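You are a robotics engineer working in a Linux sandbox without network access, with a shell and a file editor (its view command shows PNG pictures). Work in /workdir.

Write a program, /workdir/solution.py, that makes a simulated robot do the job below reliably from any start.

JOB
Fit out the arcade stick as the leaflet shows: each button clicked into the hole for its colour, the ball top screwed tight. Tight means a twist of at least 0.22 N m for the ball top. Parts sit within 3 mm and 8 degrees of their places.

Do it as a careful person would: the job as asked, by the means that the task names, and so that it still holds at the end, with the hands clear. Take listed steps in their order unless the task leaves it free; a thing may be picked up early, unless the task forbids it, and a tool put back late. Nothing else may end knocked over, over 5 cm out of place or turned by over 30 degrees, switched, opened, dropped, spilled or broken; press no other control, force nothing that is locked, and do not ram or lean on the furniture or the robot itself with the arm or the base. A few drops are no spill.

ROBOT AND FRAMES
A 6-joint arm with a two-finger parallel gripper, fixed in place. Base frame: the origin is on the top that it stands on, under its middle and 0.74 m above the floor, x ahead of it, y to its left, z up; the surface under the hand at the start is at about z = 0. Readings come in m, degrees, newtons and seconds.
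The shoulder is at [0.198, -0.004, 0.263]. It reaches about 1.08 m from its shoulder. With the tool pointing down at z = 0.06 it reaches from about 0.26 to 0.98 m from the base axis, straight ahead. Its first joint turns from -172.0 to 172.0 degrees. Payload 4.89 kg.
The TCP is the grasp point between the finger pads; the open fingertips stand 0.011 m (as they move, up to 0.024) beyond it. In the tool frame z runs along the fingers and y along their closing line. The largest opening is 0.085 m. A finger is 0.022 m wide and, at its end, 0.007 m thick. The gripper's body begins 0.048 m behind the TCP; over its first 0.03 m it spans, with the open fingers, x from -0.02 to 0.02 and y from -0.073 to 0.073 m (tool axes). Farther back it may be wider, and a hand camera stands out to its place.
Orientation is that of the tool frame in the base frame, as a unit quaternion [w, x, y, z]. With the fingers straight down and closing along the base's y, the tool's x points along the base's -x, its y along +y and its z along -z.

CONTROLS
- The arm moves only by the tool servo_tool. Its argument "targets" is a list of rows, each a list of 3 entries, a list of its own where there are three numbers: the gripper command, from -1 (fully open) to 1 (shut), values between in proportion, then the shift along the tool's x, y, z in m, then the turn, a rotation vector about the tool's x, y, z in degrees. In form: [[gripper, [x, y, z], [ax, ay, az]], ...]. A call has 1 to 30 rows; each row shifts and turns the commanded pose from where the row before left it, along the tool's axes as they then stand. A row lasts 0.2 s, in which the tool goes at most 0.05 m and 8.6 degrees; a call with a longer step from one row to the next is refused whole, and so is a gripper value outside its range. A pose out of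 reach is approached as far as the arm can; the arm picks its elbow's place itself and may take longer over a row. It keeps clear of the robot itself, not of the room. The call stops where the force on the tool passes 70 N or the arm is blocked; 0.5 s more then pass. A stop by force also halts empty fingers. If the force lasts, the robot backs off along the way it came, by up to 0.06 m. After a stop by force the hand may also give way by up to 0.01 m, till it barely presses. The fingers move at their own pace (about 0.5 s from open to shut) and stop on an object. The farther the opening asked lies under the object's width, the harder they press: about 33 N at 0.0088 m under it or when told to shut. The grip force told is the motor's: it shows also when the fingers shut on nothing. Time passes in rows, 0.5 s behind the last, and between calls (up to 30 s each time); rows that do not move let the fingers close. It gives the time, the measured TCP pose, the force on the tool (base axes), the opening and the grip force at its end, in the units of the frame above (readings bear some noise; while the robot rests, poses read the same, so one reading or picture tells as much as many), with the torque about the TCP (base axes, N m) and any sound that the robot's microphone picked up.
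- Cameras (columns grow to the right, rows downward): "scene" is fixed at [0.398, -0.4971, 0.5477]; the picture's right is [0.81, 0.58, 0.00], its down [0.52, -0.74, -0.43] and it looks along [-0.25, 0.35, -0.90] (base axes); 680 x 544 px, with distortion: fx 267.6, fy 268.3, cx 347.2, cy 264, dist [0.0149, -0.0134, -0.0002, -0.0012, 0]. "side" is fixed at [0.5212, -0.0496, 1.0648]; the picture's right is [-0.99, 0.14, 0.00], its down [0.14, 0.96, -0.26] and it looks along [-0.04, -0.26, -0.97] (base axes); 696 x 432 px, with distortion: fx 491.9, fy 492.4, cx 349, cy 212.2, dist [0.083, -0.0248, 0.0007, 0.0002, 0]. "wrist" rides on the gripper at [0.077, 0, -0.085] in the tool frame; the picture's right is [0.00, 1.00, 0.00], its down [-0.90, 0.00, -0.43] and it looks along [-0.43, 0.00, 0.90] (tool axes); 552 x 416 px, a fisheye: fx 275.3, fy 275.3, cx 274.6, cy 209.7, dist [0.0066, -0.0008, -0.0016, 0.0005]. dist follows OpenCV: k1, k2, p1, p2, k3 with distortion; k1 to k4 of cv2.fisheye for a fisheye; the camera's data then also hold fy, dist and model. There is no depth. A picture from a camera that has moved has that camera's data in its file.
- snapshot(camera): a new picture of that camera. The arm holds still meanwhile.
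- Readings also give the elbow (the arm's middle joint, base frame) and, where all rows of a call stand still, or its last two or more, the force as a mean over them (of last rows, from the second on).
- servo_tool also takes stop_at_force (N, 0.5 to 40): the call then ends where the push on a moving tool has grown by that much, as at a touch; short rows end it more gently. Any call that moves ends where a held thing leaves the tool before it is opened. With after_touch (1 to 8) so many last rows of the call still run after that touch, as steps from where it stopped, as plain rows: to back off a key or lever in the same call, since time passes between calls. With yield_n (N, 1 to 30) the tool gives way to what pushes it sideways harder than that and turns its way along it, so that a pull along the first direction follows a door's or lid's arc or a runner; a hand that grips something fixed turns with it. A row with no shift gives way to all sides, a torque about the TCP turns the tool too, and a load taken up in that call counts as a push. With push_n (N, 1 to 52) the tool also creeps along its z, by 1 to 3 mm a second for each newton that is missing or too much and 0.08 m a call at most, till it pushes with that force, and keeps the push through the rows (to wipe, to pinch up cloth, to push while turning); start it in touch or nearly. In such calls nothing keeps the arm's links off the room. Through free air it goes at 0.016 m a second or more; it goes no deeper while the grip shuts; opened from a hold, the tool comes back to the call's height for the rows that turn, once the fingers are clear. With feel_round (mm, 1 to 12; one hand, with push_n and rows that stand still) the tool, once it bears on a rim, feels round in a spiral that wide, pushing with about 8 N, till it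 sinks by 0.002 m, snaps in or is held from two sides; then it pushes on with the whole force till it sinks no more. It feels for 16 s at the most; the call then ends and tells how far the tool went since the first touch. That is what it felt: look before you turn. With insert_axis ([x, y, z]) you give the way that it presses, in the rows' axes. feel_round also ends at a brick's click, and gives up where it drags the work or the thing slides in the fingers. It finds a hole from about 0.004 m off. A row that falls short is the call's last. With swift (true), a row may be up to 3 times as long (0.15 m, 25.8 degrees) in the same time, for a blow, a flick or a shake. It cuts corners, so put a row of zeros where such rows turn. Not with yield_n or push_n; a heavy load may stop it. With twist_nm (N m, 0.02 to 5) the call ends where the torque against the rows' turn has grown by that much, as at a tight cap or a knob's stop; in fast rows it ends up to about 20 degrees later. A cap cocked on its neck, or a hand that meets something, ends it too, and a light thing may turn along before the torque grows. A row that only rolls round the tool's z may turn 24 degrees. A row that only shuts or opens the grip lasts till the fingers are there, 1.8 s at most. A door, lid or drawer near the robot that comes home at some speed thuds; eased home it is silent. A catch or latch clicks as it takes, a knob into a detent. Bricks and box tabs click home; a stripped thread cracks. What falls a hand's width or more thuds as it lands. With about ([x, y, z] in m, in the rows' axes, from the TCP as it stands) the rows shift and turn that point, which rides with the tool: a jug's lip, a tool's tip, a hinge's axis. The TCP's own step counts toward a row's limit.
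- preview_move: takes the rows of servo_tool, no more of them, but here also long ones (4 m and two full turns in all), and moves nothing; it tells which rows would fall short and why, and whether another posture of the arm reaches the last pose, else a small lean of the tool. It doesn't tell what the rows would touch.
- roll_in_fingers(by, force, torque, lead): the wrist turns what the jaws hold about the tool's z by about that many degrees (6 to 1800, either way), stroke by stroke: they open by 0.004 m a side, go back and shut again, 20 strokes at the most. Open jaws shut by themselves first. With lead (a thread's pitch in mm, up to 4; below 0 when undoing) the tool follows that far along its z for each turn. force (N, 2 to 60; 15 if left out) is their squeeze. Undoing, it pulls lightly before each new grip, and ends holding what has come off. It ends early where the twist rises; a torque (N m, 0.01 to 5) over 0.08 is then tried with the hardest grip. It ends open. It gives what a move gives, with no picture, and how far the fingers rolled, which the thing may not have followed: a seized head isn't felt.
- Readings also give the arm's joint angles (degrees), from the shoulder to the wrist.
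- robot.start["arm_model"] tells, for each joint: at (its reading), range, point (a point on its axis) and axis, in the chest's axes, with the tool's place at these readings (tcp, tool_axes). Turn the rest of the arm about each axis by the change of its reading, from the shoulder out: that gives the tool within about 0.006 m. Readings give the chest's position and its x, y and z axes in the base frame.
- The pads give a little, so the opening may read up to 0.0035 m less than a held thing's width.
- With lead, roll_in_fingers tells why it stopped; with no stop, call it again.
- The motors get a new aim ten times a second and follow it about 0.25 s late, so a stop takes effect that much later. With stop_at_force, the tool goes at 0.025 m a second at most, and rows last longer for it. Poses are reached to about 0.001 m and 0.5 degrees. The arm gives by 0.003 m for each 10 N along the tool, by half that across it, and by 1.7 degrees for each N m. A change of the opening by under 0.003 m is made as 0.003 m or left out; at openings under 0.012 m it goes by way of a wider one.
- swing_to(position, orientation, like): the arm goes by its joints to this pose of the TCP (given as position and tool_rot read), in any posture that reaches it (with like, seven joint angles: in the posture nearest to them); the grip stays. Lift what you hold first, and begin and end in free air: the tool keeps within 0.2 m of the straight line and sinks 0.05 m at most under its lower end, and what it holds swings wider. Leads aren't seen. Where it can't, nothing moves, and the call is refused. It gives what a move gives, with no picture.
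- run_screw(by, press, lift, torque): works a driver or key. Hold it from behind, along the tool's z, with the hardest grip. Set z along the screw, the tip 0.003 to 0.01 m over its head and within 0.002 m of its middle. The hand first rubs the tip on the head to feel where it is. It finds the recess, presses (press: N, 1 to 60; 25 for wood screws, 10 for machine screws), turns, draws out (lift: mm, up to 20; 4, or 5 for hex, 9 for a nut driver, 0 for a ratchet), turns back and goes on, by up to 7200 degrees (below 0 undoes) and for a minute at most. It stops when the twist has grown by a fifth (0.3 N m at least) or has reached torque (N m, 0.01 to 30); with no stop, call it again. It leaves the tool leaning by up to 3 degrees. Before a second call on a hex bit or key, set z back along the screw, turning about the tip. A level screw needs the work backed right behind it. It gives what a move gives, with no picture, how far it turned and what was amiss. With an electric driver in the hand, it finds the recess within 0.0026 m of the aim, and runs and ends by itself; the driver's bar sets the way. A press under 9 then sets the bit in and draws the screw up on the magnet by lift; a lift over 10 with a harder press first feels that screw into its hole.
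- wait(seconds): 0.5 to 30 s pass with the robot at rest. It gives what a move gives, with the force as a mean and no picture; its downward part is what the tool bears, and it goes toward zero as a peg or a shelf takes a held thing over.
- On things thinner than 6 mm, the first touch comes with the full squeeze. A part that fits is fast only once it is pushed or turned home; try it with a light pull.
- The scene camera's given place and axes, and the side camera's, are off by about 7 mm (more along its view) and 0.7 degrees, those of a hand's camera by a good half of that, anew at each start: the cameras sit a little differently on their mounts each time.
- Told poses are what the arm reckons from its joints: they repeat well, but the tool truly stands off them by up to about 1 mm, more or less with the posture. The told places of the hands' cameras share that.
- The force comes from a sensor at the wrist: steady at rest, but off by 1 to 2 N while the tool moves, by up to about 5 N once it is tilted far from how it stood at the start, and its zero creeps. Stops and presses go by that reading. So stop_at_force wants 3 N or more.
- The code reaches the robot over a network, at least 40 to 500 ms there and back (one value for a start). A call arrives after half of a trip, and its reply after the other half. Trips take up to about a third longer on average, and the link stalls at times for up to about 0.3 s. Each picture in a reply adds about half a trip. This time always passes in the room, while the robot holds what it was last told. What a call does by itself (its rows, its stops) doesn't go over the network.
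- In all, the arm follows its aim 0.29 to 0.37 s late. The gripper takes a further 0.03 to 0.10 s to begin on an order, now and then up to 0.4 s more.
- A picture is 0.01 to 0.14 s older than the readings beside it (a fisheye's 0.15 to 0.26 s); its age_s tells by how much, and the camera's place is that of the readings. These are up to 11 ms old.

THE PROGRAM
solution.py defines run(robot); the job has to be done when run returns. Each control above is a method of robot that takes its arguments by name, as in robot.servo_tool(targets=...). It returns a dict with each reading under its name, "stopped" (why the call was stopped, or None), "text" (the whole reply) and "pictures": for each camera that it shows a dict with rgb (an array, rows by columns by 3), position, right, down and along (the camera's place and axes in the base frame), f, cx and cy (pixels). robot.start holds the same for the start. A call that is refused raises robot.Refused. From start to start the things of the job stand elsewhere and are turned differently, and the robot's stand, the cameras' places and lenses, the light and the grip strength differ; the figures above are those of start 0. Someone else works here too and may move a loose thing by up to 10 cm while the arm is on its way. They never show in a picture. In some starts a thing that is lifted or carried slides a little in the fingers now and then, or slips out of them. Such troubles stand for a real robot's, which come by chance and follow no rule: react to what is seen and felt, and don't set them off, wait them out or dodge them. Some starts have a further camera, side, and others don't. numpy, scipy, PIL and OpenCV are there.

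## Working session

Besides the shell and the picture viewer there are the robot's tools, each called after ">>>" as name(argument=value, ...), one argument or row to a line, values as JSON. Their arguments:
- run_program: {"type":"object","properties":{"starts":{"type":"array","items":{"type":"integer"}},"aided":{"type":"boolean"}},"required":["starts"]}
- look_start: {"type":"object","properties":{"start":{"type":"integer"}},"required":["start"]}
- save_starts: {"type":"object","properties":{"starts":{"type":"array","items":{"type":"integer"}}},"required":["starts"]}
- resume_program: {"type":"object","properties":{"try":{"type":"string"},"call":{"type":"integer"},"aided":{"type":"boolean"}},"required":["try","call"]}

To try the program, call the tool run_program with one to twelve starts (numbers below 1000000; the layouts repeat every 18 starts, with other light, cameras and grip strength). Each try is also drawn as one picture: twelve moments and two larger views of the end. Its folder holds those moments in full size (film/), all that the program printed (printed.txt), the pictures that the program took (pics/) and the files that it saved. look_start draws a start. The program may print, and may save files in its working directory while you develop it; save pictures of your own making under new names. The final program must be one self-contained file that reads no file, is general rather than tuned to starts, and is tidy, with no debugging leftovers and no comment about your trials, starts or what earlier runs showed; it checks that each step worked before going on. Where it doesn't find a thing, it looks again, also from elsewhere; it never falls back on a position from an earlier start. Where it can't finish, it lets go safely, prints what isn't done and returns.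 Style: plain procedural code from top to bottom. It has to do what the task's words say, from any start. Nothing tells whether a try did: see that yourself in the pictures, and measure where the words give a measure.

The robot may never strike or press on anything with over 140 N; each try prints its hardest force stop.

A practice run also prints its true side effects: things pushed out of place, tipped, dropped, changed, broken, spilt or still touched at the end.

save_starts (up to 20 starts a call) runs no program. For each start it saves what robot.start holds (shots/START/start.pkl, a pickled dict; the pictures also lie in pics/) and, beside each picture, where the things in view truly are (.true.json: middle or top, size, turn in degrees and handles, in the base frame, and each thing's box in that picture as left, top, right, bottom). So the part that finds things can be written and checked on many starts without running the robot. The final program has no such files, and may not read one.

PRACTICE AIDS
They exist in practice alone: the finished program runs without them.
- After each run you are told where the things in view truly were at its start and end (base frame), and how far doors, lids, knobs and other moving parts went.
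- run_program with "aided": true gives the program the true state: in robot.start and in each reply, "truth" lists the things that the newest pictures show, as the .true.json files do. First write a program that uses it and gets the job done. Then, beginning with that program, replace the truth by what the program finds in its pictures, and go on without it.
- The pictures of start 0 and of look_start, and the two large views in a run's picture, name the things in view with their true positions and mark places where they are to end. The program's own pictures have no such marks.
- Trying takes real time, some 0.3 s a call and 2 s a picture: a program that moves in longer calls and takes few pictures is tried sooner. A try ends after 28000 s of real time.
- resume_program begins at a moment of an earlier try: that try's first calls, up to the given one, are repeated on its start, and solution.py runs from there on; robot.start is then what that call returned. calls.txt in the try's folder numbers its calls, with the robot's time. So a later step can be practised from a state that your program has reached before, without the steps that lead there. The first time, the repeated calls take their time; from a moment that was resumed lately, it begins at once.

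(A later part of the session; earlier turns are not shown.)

```bash
cd /workdir && ls && wc -l src/* && cat dev/build.sh && cat src/1_const.py src/2_arm.py src/3_move.py
```

```text
__pycache__
dev
pics
runs
shots
solution.py
src
start0
  113 src/1_const.py
  132 src/2_arm.py
  157 src/3_move.py
  109 src/4_camera.py
  159 src/5_case.py
  294 src/6_parts.py
  270 src/7_hand.py
  206 src/8_fit.py
 1440 total
#!/bin/sh
cd /workdir
if [ "$1" = final ]; then cat src/*.py > solution.py; else cat src/*.py $@ dev/wrap.py > solution.py; fi
python3 -m py_compile solution.py && wc -l solution.py
"""Fits out the arcade stick: back row of buttons, front row, shaft sleeve, dust washer, ball top.

Lengths are in metres. The kit frame has its origin on the table under the middle of the case,
x toward the buttons' end of the case, y toward the leaflet and z up.
"""
from types import SimpleNamespace

import cv2
import numpy as np
from scipy.optimize import least_squares
from scipy.spatial.transform import Rotation

UP = np.array([0.0, 0.0, 1.0])

# The kit, in the kit frame. The holes are listed in the leaflet's order.
MAT_Z, RAIL_Z, PANEL_Z = 0.008, 0.023, 0.060
BOARD_HALF, CASE_HALF, RAIL_WIDTH = (0.350, 0.145), (0.154, 0.104), 0.012
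HOLE_COLOURS = ["white", "yellow", "orange", "red", "white", "green", "teal", "blue"]
HOLES = np.array([[113.75, 22.75, 60], [77.25, 29.75, 60], [40.75, 29.75, 60], [4.25, 15.75, 60],
                  [106.75, -17.25, 60], [70.25, -10.25, 60], [33.75, -10.25, 60], [-2.75, -24.25, 60]]) / 1000
HOLE_RADIUS = 0.0152
SHAFT = np.array([-0.085, -0.0022, PANEL_Z])
SHAFT_HEIGHT = 0.039
STUDS = [(-0.280, 0.0, 0.012, 0.019), (-0.225, 0.075, 0.003, 0.018), (-0.225, -0.075, 0.003, 0.018)]  # x, y, radius, top
LEAFLET_FOOT, LEAFLET_HALF, LEAFLET_TOP, LEAFLET_LEAN = 0.1635, 0.210, 0.265, np.radians(28)
WALL_Y = 0.385
NEAR_STATIONS = [(0.27, 0.03), (0.0, 0.03), (-0.25, 0.03)]
FAR_STATIONS = [(-0.42, 0.15), (-0.35, -0.20), (0.0, -0.22), (0.35, -0.20), (0.48, 0.0), (0.35, 0.22), (0.1, 0.12), (-0.1, 0.12)]

# What goes where, in the leaflet's order: kind, colour, and the place of the part's reference point once it is fitted.
STEPS = [("button", colour, hole + 0.002 * UP) for colour, hole in zip(HOLE_COLOURS, HOLES)]
STEPS += [("sleeve", "brass", SHAFT + 0.0145 * UP), ("washer", "white", SHAFT + 0.002 * UP), ("ball", "red", SHAFT + 0.044 * UP)]
TIGHT, THREAD_PITCH = 0.22, 1.0  # N m, mm

# The parts are solids of revolution, from `low` to `high` about a reference point and within `span` of it.
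# `pieces` are their convex pieces as (radius, height) lists. The pads close on the axis at the height `grip`,
# which then lies one of `depths` behind the fingertips. A grasp may lean by `lean` degrees to fit the part at once.
BALL_RADIUS, WASHER_BORE, BUTTON_BODY = 0.0175, 0.0073, 0.0293
SHAPES = {
    "button": SimpleNamespace(radius=0.0165, low=-0.024, high=0.007, span=0.027, grip=0.0, depths=(0.005, 0.003), lean=20, pieces=[
        [(0.0120, -0.0239), (0.0146, -0.0206), (0.0147, -0.0010)],
        [(0.0165, -0.0010), (0.0165, 0.0011), (0.0155, 0.0021)],
        [(0.0122, 0.0020), (0.0122, 0.0051), (0.0095, 0.0067), (0.0040, 0.0071)]]),
    "sleeve": SimpleNamespace(radius=0.007, low=-0.0145, high=0.0145, span=0.016, grip=0.007, depths=(0.006, 0.003), lean=0, pieces=[
        [(0.0064, -0.0146), (0.0064, 0.0146)]]),
    "washer": SimpleNamespace(radius=0.019, low=-0.002, high=0.0, span=0.019, grip=-0.001, depths=(0.004,), lean=20, pieces=[
        [(0.019, -0.0002), (0.019, 0.0)]]),
    "ball": SimpleNamespace(radius=BALL_RADIUS, low=-0.0152, high=BALL_RADIUS, span=BALL_RADIUS, grip=0.0, depths=(0.009, 0.005), lean=0, pieces=[
        [(BALL_RADIUS * np.cos(a), BALL_RADIUS * np.sin(a)) for a in np.radians(np.arange(-85, 90, 10))]]),
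}
SHAPES["head"] = SimpleNamespace(pieces=SHAPES["button"].pieces[1:])  # what shows of a button in its hole
# Hue, its spread and the least saturation of each colour but white.
HUES = {"red": (1, 14, 0.55), "orange": (25, 12, 0.62), "yellow": (50, 14, 0.58), "brass": (56, 15, 0.43),
        "green": (119, 20, 0.40), "teal": (178, 18, 0.50), "blue": (224, 20, 0.48)}

# The robot.
SHOULDER = np.array([0.06, 0.0, 0.263])
UPPER_ARM, FOREARM, ARM_OFFSET, WRIST_LINK, HAND_LENGTH = 0.425, 0.392, 0.134, 0.100, 0.242
JOINT_LOW = np.radians([-160, -85, 14, -55, 20, -168])
JOINT_HIGH = np.radians([160, 105, 160, 260, 160, 168])
PLATE_MIDDLE, PLATE_HALF = np.array([0.022, -0.050, 0.085]), np.array([0.143, 0.172, 0.017])
MAST, FOOT_RADIUS = np.array([-0.08, -0.18, 0.0]), 0.120
EASY_REACH, FULL_REACH, FULL_OPENING = 0.84, 1.10, 0.085
STAND_OFF, FINGER_ROOM, NARROW_ROOM = 0.05, 0.011, 0.006


class Setback(Exception):
    """Something did not go as planned; the step may be begun again."""


# ---------------------------------------------------------------- geometry

def unit(v):
    return v / np.maximum(np.linalg.norm(v, axis=-1, keepdims=True), 1e-12)


def dot(a, b):
    return np.sum(a * b, axis=-1)


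def turn(axis, degrees):
    """Rotation matrices about a unit axis."""
    return Rotation.from_rotvec(np.radians(degrees)[..., None] * np.asarray(axis)).as_matrix()


def angle_between(a, b):
    return np.degrees(np.arccos(np.clip(dot(a, b), -1, 1)))


def frame_along(axis):
    """A rotation matrix whose z column is the given axis."""
    x = unit(np.cross([0.0, 1.0, 0.0] if abs(axis[1]) < 0.9 else [1.0, 0.0, 0.0], axis))
    return np.column_stack([x, np.cross(axis, x), axis])


def tool_axes(heading, pitch=0.0):
    """Tool pointing down, looking toward `heading`; at a pitch of 25 degrees its camera looks straight down."""
    return turn(UP, heading) @ np.diag([-1.0, 1.0, -1.0]) @ turn([0, 1, 0], pitch)


def circle(count):
    a = np.linspace(0, 2 * np.pi, count, endpoint=False)
    return np.column_stack([np.cos(a), np.sin(a), np.zeros(count)])


def from_kit(kit, points):
    return np.asarray(points) @ turn(UP, kit.heading).T + kit.origin


def to_kit(kit, points):
    return (np.asarray(points) - kit.origin) @ turn(UP, kit.heading)


# ---------------------------------------------------------------- the arm and what it must keep clear of

def joints_for(p, axes):
    """Joint angles (elbow up) for tool poses; NaN where a pose is out of reach or of a joint's range."""
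    x, z = axes[..., 0], axes[..., 2]
    w = p - HAND_LENGTH * z - SHOULDER
    with np.errstate(invalid="ignore"):
        q1 = np.arctan2(w[..., 1], w[..., 0]) - np.arcsin(ARM_OFFSET / np.hypot(w[..., 0], w[..., 1]))
        ahead = np.stack([np.cos(q1), np.sin(q1), 0 * q1], -1)
        side = np.cross(UP, ahead)
        link = unit(np.cross(z, side))
        v = w - WRIST_LINK * link
        out, high = dot(v, ahead), v[..., 2]
        q3 = np.arccos((out ** 2 + high ** 2 - UPPER_ARM ** 2 - FOREARM ** 2) / (2 * UPPER_ARM * FOREARM))
        q2 = np.arctan2(out, high) - np.arctan2(FOREARM * np.sin(q3), UPPER_ARM + FOREARM * np.cos(q3))
        q4 = q2 + q3 + np.arctan2(link[..., 2], dot(link, ahead))
        q5 = np.arccos(np.clip(dot(z, side), -1, 1))
    q6 = np.arctan2(-dot(x, np.cross(z, link)), -dot(x, link))
    return np.stack([q1, q2, q3, q4, q5, q6], -1)


def within_range(q, slack=0.0):
    return np.all((q > JOINT_LOW - slack) & (q < JOINT_HIGH + slack), axis=-1)


def arm_at(q):
    """Tool pose, and the places of the arm's joints, for joint angles."""
    q1, q2, q3, q4, q5, q6 = (q[..., i, None] for i in range(6))
    ahead = np.concatenate([np.cos(q1), np.sin(q1), 0 * q1], -1)
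    side = np.cross(UP, ahead)
    elbow = SHOULDER + UPPER_ARM * (np.sin(q2) * ahead + np.cos(q2) * UP)
    wrist1 = elbow + FOREARM * (np.sin(q2 + q3) * ahead + np.cos(q2 + q3) * UP)
    link = np.cos(q4 - q2 - q3) * ahead + np.sin(q4 - q2 - q3) * UP
    wrist2 = wrist1 + ARM_OFFSET * side
    wrist3 = wrist2 + WRIST_LINK * link
    z = np.cos(q5) * side + np.sin(q5) * np.cross(side, link)
    x = -np.cos(q6) * link - np.sin(q6) * np.cross(z, link)
    return SimpleNamespace(p=wrist3 + HAND_LENGTH * z, axes=np.stack([x, np.cross(z, x), z], -1), side=side,
                           elbow=elbow, wrist1=wrist1, wrist2=wrist2, wrist3=wrist3, link=link)


def tip_reach(opening):
    """How far the fingertips stand beyond the TCP."""
    return np.interp(opening, [0, 0.014, 0.033, 0.045, 0.060, 0.085], [0.0243, 0.0243, 0.0233, 0.0218, 0.019, 0.011])


def hand_balls(opening):
    """The hand as balls (x, y, z, radius) in the tool frame; the bulkier members include a margin."""
    tip, half = tip_reach(opening), opening / 2
    balls = []
    for s in (-1, 1):
        for x in (-0.009, -0.003, 0.003, 0.009):
            balls += [(x, s * (half + y), tip - z, 0.002) for y in (0.002, 0.0058) for z in (0.002, 0.009, 0.018)]
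        for x in (-0.006, 0.006):
            balls += [(x, s * (half + 0.007), tip - 0.028, 0.007), (x, s * (half + 0.009), tip - 0.041, 0.010)]
        for x in (-0.009, 0.009):
            for t in (0, 1 / 3, 2 / 3, 1):
                balls.append((x, s * ((1 - t) * (half + 0.021) + t * 0.060), (1 - t) * (tip - 0.050) - t * 0.088, 0.014))
        balls += [(0, s * 0.018, z, 0.023) for z in (-0.068, -0.095)]
        balls += [(-0.042, s * 0.010, z, 0.017) for z in (-0.104, -0.122)]
    balls += [(0, 0, z, 0.046) for z in (-0.135, -0.165, -0.200)]
    balls += [(0.081, 0, -0.109, 0.028), (0.052, 0, -0.125, 0.014)]
    return np.array(balls)


def box_distance(points, middle, half):
    d = np.abs(points - middle) - half
    return np.linalg.norm(np.maximum(d, 0), axis=-1) + np.minimum(d.max(-1), 0)


def rod_distance(points, start, axis, length, radius):
    """Distance to a solid cylinder."""
    v = points - start
    along = dot(v, axis)
    outward = np.sqrt(np.maximum(dot(v, v) - along ** 2, 0)) - radius
    endward = np.abs(along - length / 2) - length / 2
    return np.hypot(np.maximum(outward, 0), np.maximum(endward, 0)) + np.minimum(np.maximum(outward, endward), 0)


def leaflet_distance(leaflet, local):
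    v = (local - leaflet.origin) @ turn(UP, leaflet.heading)
    front = v[..., 2] * np.sin(LEAFLET_LEAN) - v[..., 1] * np.cos(LEAFLET_LEAN)
    d = np.stack([np.abs(v[..., 0]) - leaflet.half, front, v[..., 2] - LEAFLET_TOP], -1)
    return np.maximum(np.linalg.norm(np.maximum(d[..., :2], 0), axis=-1) + np.minimum(d[..., :2].max(-1), 0), d[..., 2])


def room_distance(job, points, ignore=()):
    """Distance from points to the nearest thing: table, kit, leaflet, wall, robot stand and loose parts."""
    local = to_kit(job.kit, points)
    folded = np.abs(local)
    d = [local[..., 2], WALL_Y - local[..., 1], leaflet_distance(job.leaflet, local) - 0.004,
         box_distance(local, 0, [*BOARD_HALF, MAT_Z]), box_distance(local, 0, [*CASE_HALF, PANEL_Z]),
         box_distance(folded, [BOARD_HALF[0] - RAIL_WIDTH / 2, 0, 0], [RAIL_WIDTH / 2, BOARD_HALF[1], RAIL_Z]),
         box_distance(points, PLATE_MIDDLE, PLATE_HALF) - 0.002,
         rod_distance(points, np.zeros(3), UP, 0.07, FOOT_RADIUS), rod_distance(points, SHOULDER - 0.17 * UP, UP, 0.25, 0.080),
         rod_distance(points, MAST, UP, 1.2, 0.05)]
    d += [rod_distance(local, np.array([x, y, 0]), UP, top, radius) for x, y, radius, top in STUDS]
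    if "shaft" not in ignore:
        d.append(rod_distance(local, SHAFT, UP, SHAFT_HEIGHT, 0.006))
    for part in job.parts:
        if not any(part is other for other in ignore):
            shape = SHAPES[part.kind]
            if part.measured and part.kind != "ball":
                d.append(rod_distance(points, part.p + shape.low * part.axis, part.axis, shape.high - shape.low, shape.radius))
            else:
                d.append(np.linalg.norm(points - part.p, axis=-1) - (shape.radius if part.measured else shape.radius + 0.008))
    return np.min(d, axis=0)


def clearance(job, p, axes, opening, ignore=(), load=None):
    """Smallest gap between the robot and the room for each tool pose; -1 where the arm cannot take the pose.

    `load` holds further balls that ride with the tool. The links are drawn generously, so their gaps count threefold.
    """
    p, axes = np.reshape(p, (-1, 3)), np.reshape(axes, (-1, 3, 3))
    gap = np.full(len(p), -1.0)
    q = joints_for(p, axes)
    balls = hand_balls(opening) if load is None else np.vstack([hand_balls(opening), load])
    for chunk in np.array_split(np.flatnonzero(within_range(q, 1e-3)), len(p) // 500 + 1):
        arm = arm_at(q[chunk])
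        hand = p[chunk, None] + balls[:, :3] @ axes[chunk].transpose(0, 2, 1)
        links = np.stack([arm.wrist3, arm.wrist3 - 0.025 * arm.axes[..., 2], arm.wrist2, arm.wrist2 - 0.025 * arm.link,
                          arm.wrist1, arm.wrist1 - 0.02 * arm.side, 0.75 * arm.wrist1 + 0.25 * arm.elbow,
                          0.5 * (arm.wrist1 + arm.elbow), arm.elbow], 1)
        upper = rod_distance(hand, (SHOULDER + 0.138 * arm.side)[:, None] - 0.07 * unit(arm.elbow - SHOULDER)[:, None],
                             unit(arm.elbow - SHOULDER)[:, None], UPPER_ARM + 0.14, 0.075)
        fore = rod_distance(hand, arm.elbow[:, None], unit(arm.wrist1 - arm.elbow)[:, None], FOREARM + 0.04, 0.05)
        hand_gap = np.minimum(room_distance(job, hand, ignore), np.minimum(upper, fore)) - balls[:, 3]
        gap[chunk] = np.minimum(hand_gap.min(1), 3 * (room_distance(job, links, ignore).min(1) - 0.065))
    return gap


# ---------------------------------------------------------------- moving

def note_reading(job, reading):
    """Keeps a reply's readings; after a stop the arm's aim is wherever it got to."""
    job.reading = reading
    w, x, y, z = reading["tool_rot"]
    job.p, job.axes = np.array(reading["position"]), Rotation.from_quat([x, y, z, w]).as_matrix()
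    job.heard += " " + str(reading.get("heard", ""))
    job.stopped = reading["stopped"] or next((key for key in reading if key.startswith("out of reach")), None)
    if job.stopped:
        aim_here(job)


def aim_here(job):
    job.aim_p, job.aim_axes = job.p, job.axes


def rows_for(job, poses, p, axes):
    rows = []
    for next_p, next_axes in poses:
        rows.append([job.grip, ((next_p - p) @ axes).tolist(),
                     Rotation.from_matrix(axes.T @ next_axes).as_rotvec(degrees=True).tolist()])
        p, axes = next_p, next_axes
    return rows


def follow(job, poses, **options):
    """Leads the tool through poses, a row for each. Tells whether it got to the last."""
    for first in range(0, len(poses), 30):
        some = poses[first:first + 30]
        rows = rows_for(job, some, job.aim_p, job.aim_axes)
        job.aim_p, job.aim_axes = some[-1]
        note_reading(job, job.robot.servo_tool(targets=rows, **options))
        if job.stopped:
            return False
    return True


def stand_still(job, rows=1, **options):
    return follow(job, [(job.aim_p, job.aim_axes)] * rows, **options)


def set_opening(job, opening):
    grip = float(np.clip(1 - 2 * opening / FULL_OPENING, -1, 1))
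    if abs(grip - job.grip) > 1e-6:
        job.grip = grip
        stand_still(job)


def eased(steps):
    """Fractions of a way that starts and ends gently and never goes faster than 1 / steps a row."""
    ramp = np.array([0.3, 0.65])
    speeds = np.concatenate([ramp, np.ones(max(0, int(np.ceil(steps - 1.9)))), ramp[::-1]])
    return np.cumsum(speeds) / speeds.sum()


def line(p0, axes0, p1, axes1, step=0.03):
    spin = Rotation.from_matrix(axes0.T @ axes1).as_rotvec()
    steps = max(np.linalg.norm(p1 - p0) / step, np.degrees(np.linalg.norm(spin)) / 8)
    return [(p0 + t * (p1 - p0), axes0 @ Rotation.from_rotvec(t * spin).as_matrix()) for t in eased(steps)]


def arc(p0, axes0, p1, axes1, step=0.042):
    """Poses on the way that turns all joints evenly; on the straight line if an end is out of their reach."""
    q0, q1 = joints_for(p0, axes0), joints_for(p1, axes1)
    if np.isnan(q0 + q1).any():
        return line(p0, axes0, p1, axes1)
    fine = arm_at(np.linspace(q0, q1, 21))
    spins = Rotation.from_matrix(fine.axes[:-1].transpose(0, 2, 1) @ fine.axes[1:]).magnitude()
    steps = 20 * max(np.linalg.norm(np.diff(fine.p, axis=0), axis=1).max() / step, np.degrees(spins.max()) / 8.2)
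    way = arm_at(q0 + eased(steps)[:, None] * (q1 - q0))
    return list(zip(way.p, way.axes))


def move_straight(job, p, axes=None, step=0.03, **options):
    way = line(job.aim_p, job.aim_axes, p, job.aim_axes if axes is None else axes, step)
    return follow(job, way + way[-1:], **options)


def feel_to(job, p, force=4.0):
    """Goes slowly toward p and stops at a touch. Tells whether the way was free."""
    return move_straight(job, p, step=0.005, stop_at_force=force)


def settle(job, p, axes):
    """Trims the tool, in free air, onto a pose."""
    for _ in range(3):
        if np.linalg.norm(job.p - p) < 0.0003:
            return
        aim_here(job)
        follow(job, line(job.p, job.axes, p, axes)[1::2] + [(p, axes)])


def way_gap(job, way, opening, ignore=(), load=None):
    return clearance(job, np.array([p for p, _ in way]), np.array([a for _, a in way]), opening, ignore, load)


def pose_aloft(p, axes, height):
    """A pose above p with the tool pointing down, in easy reach and with about the same wrist angle."""
    flat = (p - SHOULDER) * [1, 1, 0]
    aloft = SHOULDER * [1, 1, 0] + unit(flat) * np.clip(np.linalg.norm(flat), 0.36, 0.80) + UP * max(height, p[2])
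    q = joints_for(aloft, tool_axes(0))
    q[5] = np.clip(np.nan_to_num(joints_for(p, axes)[5]), JOINT_LOW[5], JOINT_HIGH[5])
    return aloft, arm_at(q).axes


def stopovers(end, other):
    """A pose and poses by which it may be left or reached: higher up, farther back, or swung round toward the other end."""
    p, axes = end
    swung = arm_at(np.append(joints_for(*other)[0], joints_for(p, axes)[1:]))
    heights = (0.14, 0.20, 0.27, 0.34)
    poses = [(np.array([*p[:2], height]), axes) for height in heights if height > p[2]]
    poses += [pose_aloft(p, axes, height) for height in heights] + [(p - 0.1 * axes[:, 2], axes), (swung.p, swung.axes)]
    return [end] + [pose for pose in poses if within_range(joints_for(*pose), 0.1)]


def plan_travel(job, p, axes):
    """Stretches of a short way to a pose that keep clear of everything known; None if there is none."""
    here, goal = (job.aim_p, job.aim_axes), (p, axes)
    opening = job.reading["opening"]
    load = None if job.held is None else np.array([[*job.held.offset, SHAPES[job.held.kind].span]])
    ignore = () if job.held is None else (job.held,)
    first, last = way_gap(job, [here, goal], opening, ignore, load)
    near, far = stopovers(here, goal), stopovers(goal, here)
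    poses = near + far
    routes = [list(dict.fromkeys([0, i, j, len(near)])) for i in range(len(near)) for j in range(len(near), len(poses))]
    joints = np.nan_to_num([joints_for(*pose) for pose in poses])
    routes.sort(key=lambda route: np.linalg.norm(np.diff(joints[route], axis=0), axis=1).sum() + 0.3 * len(route))
    stretches, margins = {}, {}
    best, best_margin = None, -0.014
    for route in routes:
        legs = list(zip(route, route[1:]))
        for leg in sorted(legs, key=lambda leg: leg not in margins):
            if leg not in margins:
                stretches[leg] = arc(*poses[leg[0]], *poses[leg[1]], 0.042 if job.held is None else 0.028)
                places = np.array([place for place, _ in stretches[leg]])
                wanted = np.minimum(first + 0.15 * np.linalg.norm(places - here[0], axis=1), last + 0.15 * np.linalg.norm(places - p, axis=1))
                margins[leg] = np.min(way_gap(job, stretches[leg], opening, ignore, load) - np.minimum(wanted, 0.02))
            if margins[leg] <= best_margin:
                break
        else:
            best, best_margin = [stretches[leg] for leg in legs], min(margins[leg] for leg in legs)
        if best_margin > -0.002:
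            break
    return best


def travel(job, p, axes):
    """Goes through free air to a pose. Tells whether it got there."""
    aim_here(job)
    stretches = plan_travel(job, p, axes)
    if stretches is None:
        return False
    stretches[-1] += [(p, axes)]
    return all(follow(job, stretch) for stretch in stretches)
```

```bash
cd /workdir && cat src/4_camera.py src/5_case.py
```

```text
# ---------------------------------------------------------------- pictures

def make_view(picture):
    left, _, right = np.linalg.svd(np.column_stack([picture["right"], picture["down"], picture["along"]]))
    rgb = np.ascontiguousarray(picture["rgb"][..., :3]).astype(np.float32) / 255
    return SimpleNamespace(rgb=rgb, light=rgb ** 2.2, maps={}, p=np.array(picture["position"]), axes=left @ right,
                           focal=np.array([picture["f"], picture.get("fy", picture["f"])]),
                           centre=np.array([picture["cx"], picture["cy"]]),
                           dist=np.append(picture.get("dist", []), np.zeros(5)), fisheye=picture.get("model") == "fisheye")


def place_camera(view, mount):
    """Corrects a wrist view's told place and axes by what is known of the camera's mount."""
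    view.p = view.told_p + mount.offset + view.tool_axes @ mount.shift
    view.axes = view.told_axes @ Rotation.from_rotvec(mount.spin).as_matrix()
    return view


def unhidden(view):
    """An image that is 1 where the wrist camera sees the room, and 0 on the hand and outside the lens's circle."""
    free = np.zeros(view.rgb.shape[:2], np.uint8)
    cv2.circle(free, view.centre.astype(int), int(1.02 * view.focal[0]), 1, -1)
    balls = hand_balls(view.opening)
    balls = balls[balls[:, 0] < 0.02]
    middles = view.tool_p + balls[:, :3] @ view.tool_axes.T
    for middle, radius in zip(middles, balls[:, 3] + 0.002):
        outline = middle + radius * circle(12) @ frame_along(unit(middle - view.p)).T
        cv2.fillConvexPoly(free, project(view, outline).astype(np.int32), 0)
    return cv2.morphologyEx(free, cv2.MORPH_OPEN, np.ones((25, 25))).astype(np.float32)


def look(job):
    """A picture from the wrist camera. The camera's told place also gives the steadiest reading of the tool's place."""
    view = make_view(job.robot.snapshot(camera="wrist")["pictures"]["wrist"])
    view.told_p, view.told_axes = view.p, view.axes
    view.tool_p, view.tool_axes, view.opening = job.p, job.axes, job.reading["opening"]
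    view.free = unhidden(place_camera(view, job.mount))
    job.p = view.told_p + job.mount.offset - job.axes @ job.mount.eye
    return view


def project(view, points):
    v = (points - view.p) @ view.axes
    k = view.dist
    if view.fisheye:
        r = np.hypot(v[..., 0], v[..., 1]) + 1e-12
        t = np.arctan2(r, v[..., 2])
        flat = v[..., :2] * (t * np.polyval([k[3], k[2], k[1], k[0], 1], t * t) / r)[..., None]
    else:
        flat = np.clip(v[..., :2] / np.maximum(v[..., 2:], 1e-6), -2, 2)
        flat = flat * np.polyval([k[4], k[1], k[0], 1], np.minimum(dot(flat, flat), 3))[..., None]
    return flat * view.focal + view.centre


def rays(view, pixels):
    """Unit directions, in the base frame, of a wrist view's pixels."""
    flat = (pixels - view.centre) / view.focal
    r = np.linalg.norm(flat, axis=-1, keepdims=True) + 1e-12
    t = r
    for _ in range(4):
        t = r / np.polyval([*view.dist[3::-1], 1], t * t)
    return np.concatenate([flat / r * np.sin(t), np.cos(t)], -1) @ view.axes.T


def sample(image, pixels, smooth=False):
    """Image values at a two-dimensional array of pixel places; zero outside the image."""
    return cv2.remap(image, pixels.astype(np.float32), None, cv2.INTER_CUBIC if smooth else cv2.INTER_LINEAR)


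def ramp(value, zero, one):
    return np.clip((value - zero) / (one - zero), 0, 1)


def plan_grid(middle, half, cell):
    """Points of a level square grid; columns run along x and rows along y."""
    steps = np.arange(-half, half + cell / 2, cell)
    x, y = np.meshgrid(steps, steps)
    return np.stack([x, y, 0 * x], -1) + middle


def camera_pose(job, target, heading, pitch, distance):
    """The tool pose from which the wrist camera looks at a target."""
    axes = tool_axes(heading, pitch)
    return target - distance * (axes @ job.mount.gaze) - axes @ job.mount.eye, axes


def in_sight(job, eyes, target, ignore=()):
    """For each eye: is the line to the target free of known things?"""
    along = target + unit(eyes - target)[:, None] * np.linspace(0.012, 0.16, 16)[:, None]
    return room_distance(job, along, ignore).min(1) > 0.008


def go_and_look(job, target, distances, pitches, earlier=(), ignore=()):
    """Looks at a target from a free station close at hand, from another side than the earlier views. None if there is none."""
    poses = [camera_pose(job, target, heading, pitch, distance)
             for heading in range(0, 360, 20) for pitch in pitches for distance in distances]
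    p, axes = np.array([pose[0] for pose in poses]), np.array([pose[1] for pose in poses])
    eyes = p + axes @ job.mount.eye
    cost = np.abs(joints_for(p, axes) - joints_for(job.p, job.axes)).max(1) - 8.0 * in_sight(job, eyes, target, ignore)
    cost += np.tile(np.add.outer(0.5 * np.arange(len(pitches)), 0.7 * np.arange(len(distances))).ravel(), 18)
    for view in earlier:
        cost += 6 * ramp(angle_between(unit(eyes - target), unit(view.p - target)), 55, 0)
    cost[clearance(job, p, axes, job.reading["opening"]) < 0.015] = np.inf
    for i in np.argsort(cost)[:5]:
        if np.isfinite(cost[i]) and travel(job, p[i], axes[i]):
            return look(job)
    return None


# ---------------------------------------------------------------- finding the case and calibrating the wrist camera

def board_guesses(pictures):
    """Likely middles of the green board, best first."""
    grid = plan_grid(np.array([0.0, 0.0, MAT_Z]), 1.3, 0.01)
    green, seen = np.zeros(grid.shape[:2], np.float32), np.zeros(grid.shape[:2], np.float32)
    for picture in pictures:
        view = make_view(picture)
        hue, saturation, value = cv2.split(cv2.cvtColor(cv2.blur(view.rgb, (3, 3)), cv2.COLOR_RGB2HSV))
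        pixels = project(view, grid)
        green += sample(ramp(np.abs(hue - 135), 45, 35) * ramp(saturation, 0.15, 0.25) * ramp(value, 0.08, 0.15), pixels)
        seen += sample(ramp(value, 0.08, 0.15), pixels)
    green /= np.maximum(seen, 1)
    best = np.full(green.shape, -np.inf)
    for heading in range(0, 180, 10):
        x, y, _ = np.moveaxis(np.abs(plan_grid(np.zeros(3), 0.45, 0.01) @ turn(UP, heading)), -1, 0)
        on_board, on_case = (x < BOARD_HALF[0]) & (y < BOARD_HALF[1]), (x < CASE_HALF[0]) & (y < CASE_HALF[1])
        pattern = np.where(on_case, -1.0, np.where(on_board, 1.0, -0.5 * ((x < 0.40) & (y < 0.20))))
        best = np.maximum(best, cv2.filter2D(green, -1, pattern.astype(np.float32), borderType=cv2.BORDER_CONSTANT))
    guesses = []
    while best.max() > 100 and len(guesses) < 3:
        guesses.append(grid[np.unravel_index(best.argmax(), best.shape)])
        best[np.linalg.norm(grid - guesses[-1], axis=-1) < 0.3] = 0
    return guesses


def match_holes(view, middle, half, headings):
    """The kit frame whose eight holes best match dark discs in a view, and how clear the match is."""
    cell = 0.0015
    grid = plan_grid(middle, half + 0.14, cell)
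    shade = np.log(sample(view.rgb.mean(2), project(view, grid)) + 0.05)
    r = np.linalg.norm(plan_grid(np.zeros(3), 0.021, cell), axis=-1)
    disc, ring = (r < 0.0135).astype(np.float32), ((r > 0.0165) & (r < 0.020)).astype(np.float32)
    dark = np.clip(cv2.filter2D(shade, -1, ring / ring.sum() - disc / disc.sum()), -0.2, 1.5)
    dark = np.sign(dark) * np.sqrt(np.abs(dark))
    edge, best, kit = round(0.14 / cell), -np.inf, None
    size = len(grid) - 2 * edge
    for heading in headings:
        shifts = np.round(HOLES @ turn(UP, heading).T / cell).astype(int) + edge
        score = np.mean([dark[j:j + size, i:i + size] for i, j, _ in shifts], axis=0)
        if score.max() > best:
            j, i = np.unravel_index(score.argmax(), score.shape)
            best, kit = score.max(), SimpleNamespace(origin=grid[j + edge, i + edge] - PANEL_Z * UP, heading=float(heading))
    return kit, best


def find_case(job):
    """Looks for the case where the fixed cameras suggest, then all round the robot."""
    fixed = [picture for name, picture in job.robot.start["pictures"].items() if name != "wrist"]
    bearing = np.degrees(np.arctan2(job.p[1], job.p[0]))
    sweep = [turn(UP, a) @ [0.55, 0, 0] for a in sorted(range(-105, 106, 35), key=lambda a: abs(a - bearing))]
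    move_straight(job, np.array([*job.p[:2], 0.36]))
    for place in board_guesses(fixed) + sweep:
        flat = place * [1, 1, 0]
        above = unit(flat) * np.clip(np.linalg.norm(flat) - 0.05, 0.40, 0.65) + 0.36 * UP
        nearest = min(np.linalg.norm((job.p + t * (above - job.p))[:2]) for t in np.linspace(0, 1, 11))
        way = (line if nearest > 0.36 else arc)(job.aim_p, job.aim_axes, above, job.aim_axes)
        follow(job, way + way[-1:])
        kit, score = match_holes(look(job), flat + PANEL_Z * UP, 0.25, np.arange(0, 360, 3))
        if score > 0.65:
            return kit
    raise Setback("the case was not found")


def hole_edges(view, kit, holes, reach):
    """Pixels on the rims of empty holes, with the index of the hole for each."""
    offsets = np.linspace(-reach, reach, 41)
    spokes = circle(32)[:, None] * (HOLE_RADIUS + offsets)[:, None]
    pixels = project(view, from_kit(kit, HOLES[holes, None, None] + spokes)).reshape(-1, len(offsets), 2)
    rise = cv2.blur(np.gradient(sample(view.light.mean(2), pixels, smooth=True), axis=1), (5, 1))
    peak = rise.argmax(1)
    good = (peak > 0) & (peak < len(offsets) - 1) & (rise.max(1) > 0.15 * np.median(rise.max(1)))
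    good &= sample(view.free, pixels).min(1) > 0.5
    return pixels[np.arange(len(peak)), peak][good], np.repeat(holes, 32)[good]


def rim_misses(view, kit, pixels, holes):
    """How far outside their holes' rims the pixels' rays meet the panel."""
    direction = rays(view, pixels)
    hits = view.p + direction * ((kit.origin[2] + PANEL_Z - view.p[2]) / direction[:, 2:])
    return np.linalg.norm(to_kit(kit, hits) - HOLES[holes], axis=1) - HOLE_RADIUS


def fit_mount(views, kit, gaze):
    """Fits the kit frame and the camera's mount to the holes in several views. Also gives the typical miss in pixels."""
    offset, eye = np.split(np.linalg.lstsq(np.vstack([np.hstack([np.eye(3), -view.tool_axes]) for view in views]),
                                           np.concatenate([view.tool_p - view.told_p for view in views]), rcond=None)[0], 2)
    mount = SimpleNamespace(eye=eye, gaze=gaze, offset=offset)

    def unpack(x):
        mount.shift, mount.spin = x[:3], x[3:6]
        for view in views:
            place_camera(view, mount)
        return SimpleNamespace(origin=kit.origin + x[6:9], heading=kit.heading + np.degrees(x[9]))

    def misses(x, edges):
        frame = unpack(x)
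        rims = [(rim_misses(view, frame, *edge) - x[10]) * view.focal[0] / np.linalg.norm(view.p - from_kit(frame, HOLES[6]))
                for view, edge in zip(views, edges)]
        return np.concatenate([np.concatenate(rims) / 0.3, x[:3] / 0.004, x[3:6] / 0.007])

    x = np.zeros(11)
    unpack(x)
    seen = [match_holes(view, from_kit(kit, PANEL_Z * UP), 0.03, kit.heading + np.arange(-4, 4.1, 1))[0] for view in views]
    edges = [hole_edges(view, own, np.arange(8), 0.004) for view, own in zip(views, seen)]
    for reach in (0.003, 0.002, 0.0015, None):
        fit = least_squares(misses, x, args=(edges,), loss="soft_l1", x_scale=1e-3)
        x = fit.x
        if reach:
            edges = [hole_edges(view, unpack(x), np.arange(8), reach) for view in views]
    return unpack(x), mount, np.median(np.abs(fit.fun)) * 0.3


def calibrate(job, overviews):
    """Views the holes from several sides to learn where the case stands and how the camera sits on the hand."""
    views = list(overviews)
    for distance in (0.21, 0.24, 0.19):
        stations = []
        for i in range(8):
            target = from_kit(job.kit, HOLES.mean(0) + [0.04 * (i % 3 - 1), 0, 0])
            poses = [camera_pose(job, target, job.kit.heading + 45 * i, pitch, distance) for pitch in np.roll([-15, 25], i)]
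            stations += [pose for pose in poses if clearance(job, *pose, FULL_OPENING)[0] > 0.015][:1]
        stations.sort(key=lambda station: joints_for(*station)[5], reverse=bool(joints_for(job.p, job.axes)[5] > 0))
        for station in stations:
            if travel(job, *station):
                views.append(look(job))
        if len(views) >= len(overviews) + 4:
            kit, mount, miss = fit_mount(views, job.kit, job.mount.gaze)
            if miss < 0.5:
                job.kit, job.mount = kit, mount
                return
    raise Setback("the case could not be measured")


def find_leaflet(job, views):
    """Finds the leaflet's foot by the step from wood to paper along its lower edges; keeps the old one if unclear."""
    pale = [1 - cv2.cvtColor(cv2.blur(view.rgb, (3, 3)), cv2.COLOR_RGB2HSV)[..., 1] for view in views]
    slope = np.array([0, np.sin(LEAFLET_LEAN), np.cos(LEAFLET_LEAN)])
    foot = np.linspace(-0.2, 0.2, 21)[:, None] * [1, 0, 0]
    sides = np.vstack([np.linspace(0.005, 0.14, 10)[:, None] * way + [s * LEAFLET_HALF, 0, 0] for s in (-1, 1) for way in (slope, [0, 1, 0])])
    edge, inward = np.vstack([foot, sides]), np.vstack([np.tile(slope, (len(foot), 1)), -np.sign(sides) * [1, 0, 0]])
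    best = SimpleNamespace(origin=np.array([0, 0.19, 0]), heading=0.0, half=LEAFLET_HALF)
    for cell, counts, width in ((0.005, (32, 12, 8), 0.005), (0.001, (7, 7, 4), 0.002)):
        x, y = np.meshgrid(np.arange(-counts[0], counts[0] + 1), np.arange(-counts[1], counts[1] + 1))
        origins = best.origin + cell * np.column_stack([x.ravel(), y.ravel(), np.zeros(x.size)])
        headings = best.heading + 400 * cell * np.arange(-counts[2], counts[2] + 1)
        score = np.zeros((len(headings), len(origins)))
        for i, heading in enumerate(headings):
            for view, image in zip(views, pale):
                inner, outer = (project(view, from_kit(job.kit, origins[:, None] + (edge + s * inward) @ turn(UP, heading).T))
                                for s in (width, -width))
                step = np.minimum(sample(image, inner) - sample(image, outer), 0.4)
                score[i] += np.mean(step * sample(view.free, inner) * sample(view.free, outer), axis=1) / len(views)
        i, j = np.unravel_index(score.argmax(), score.shape)
        best.origin, best.heading = origins[j], headings[i]
    if score.max() > 0.03:
        job.leaflet = best
```

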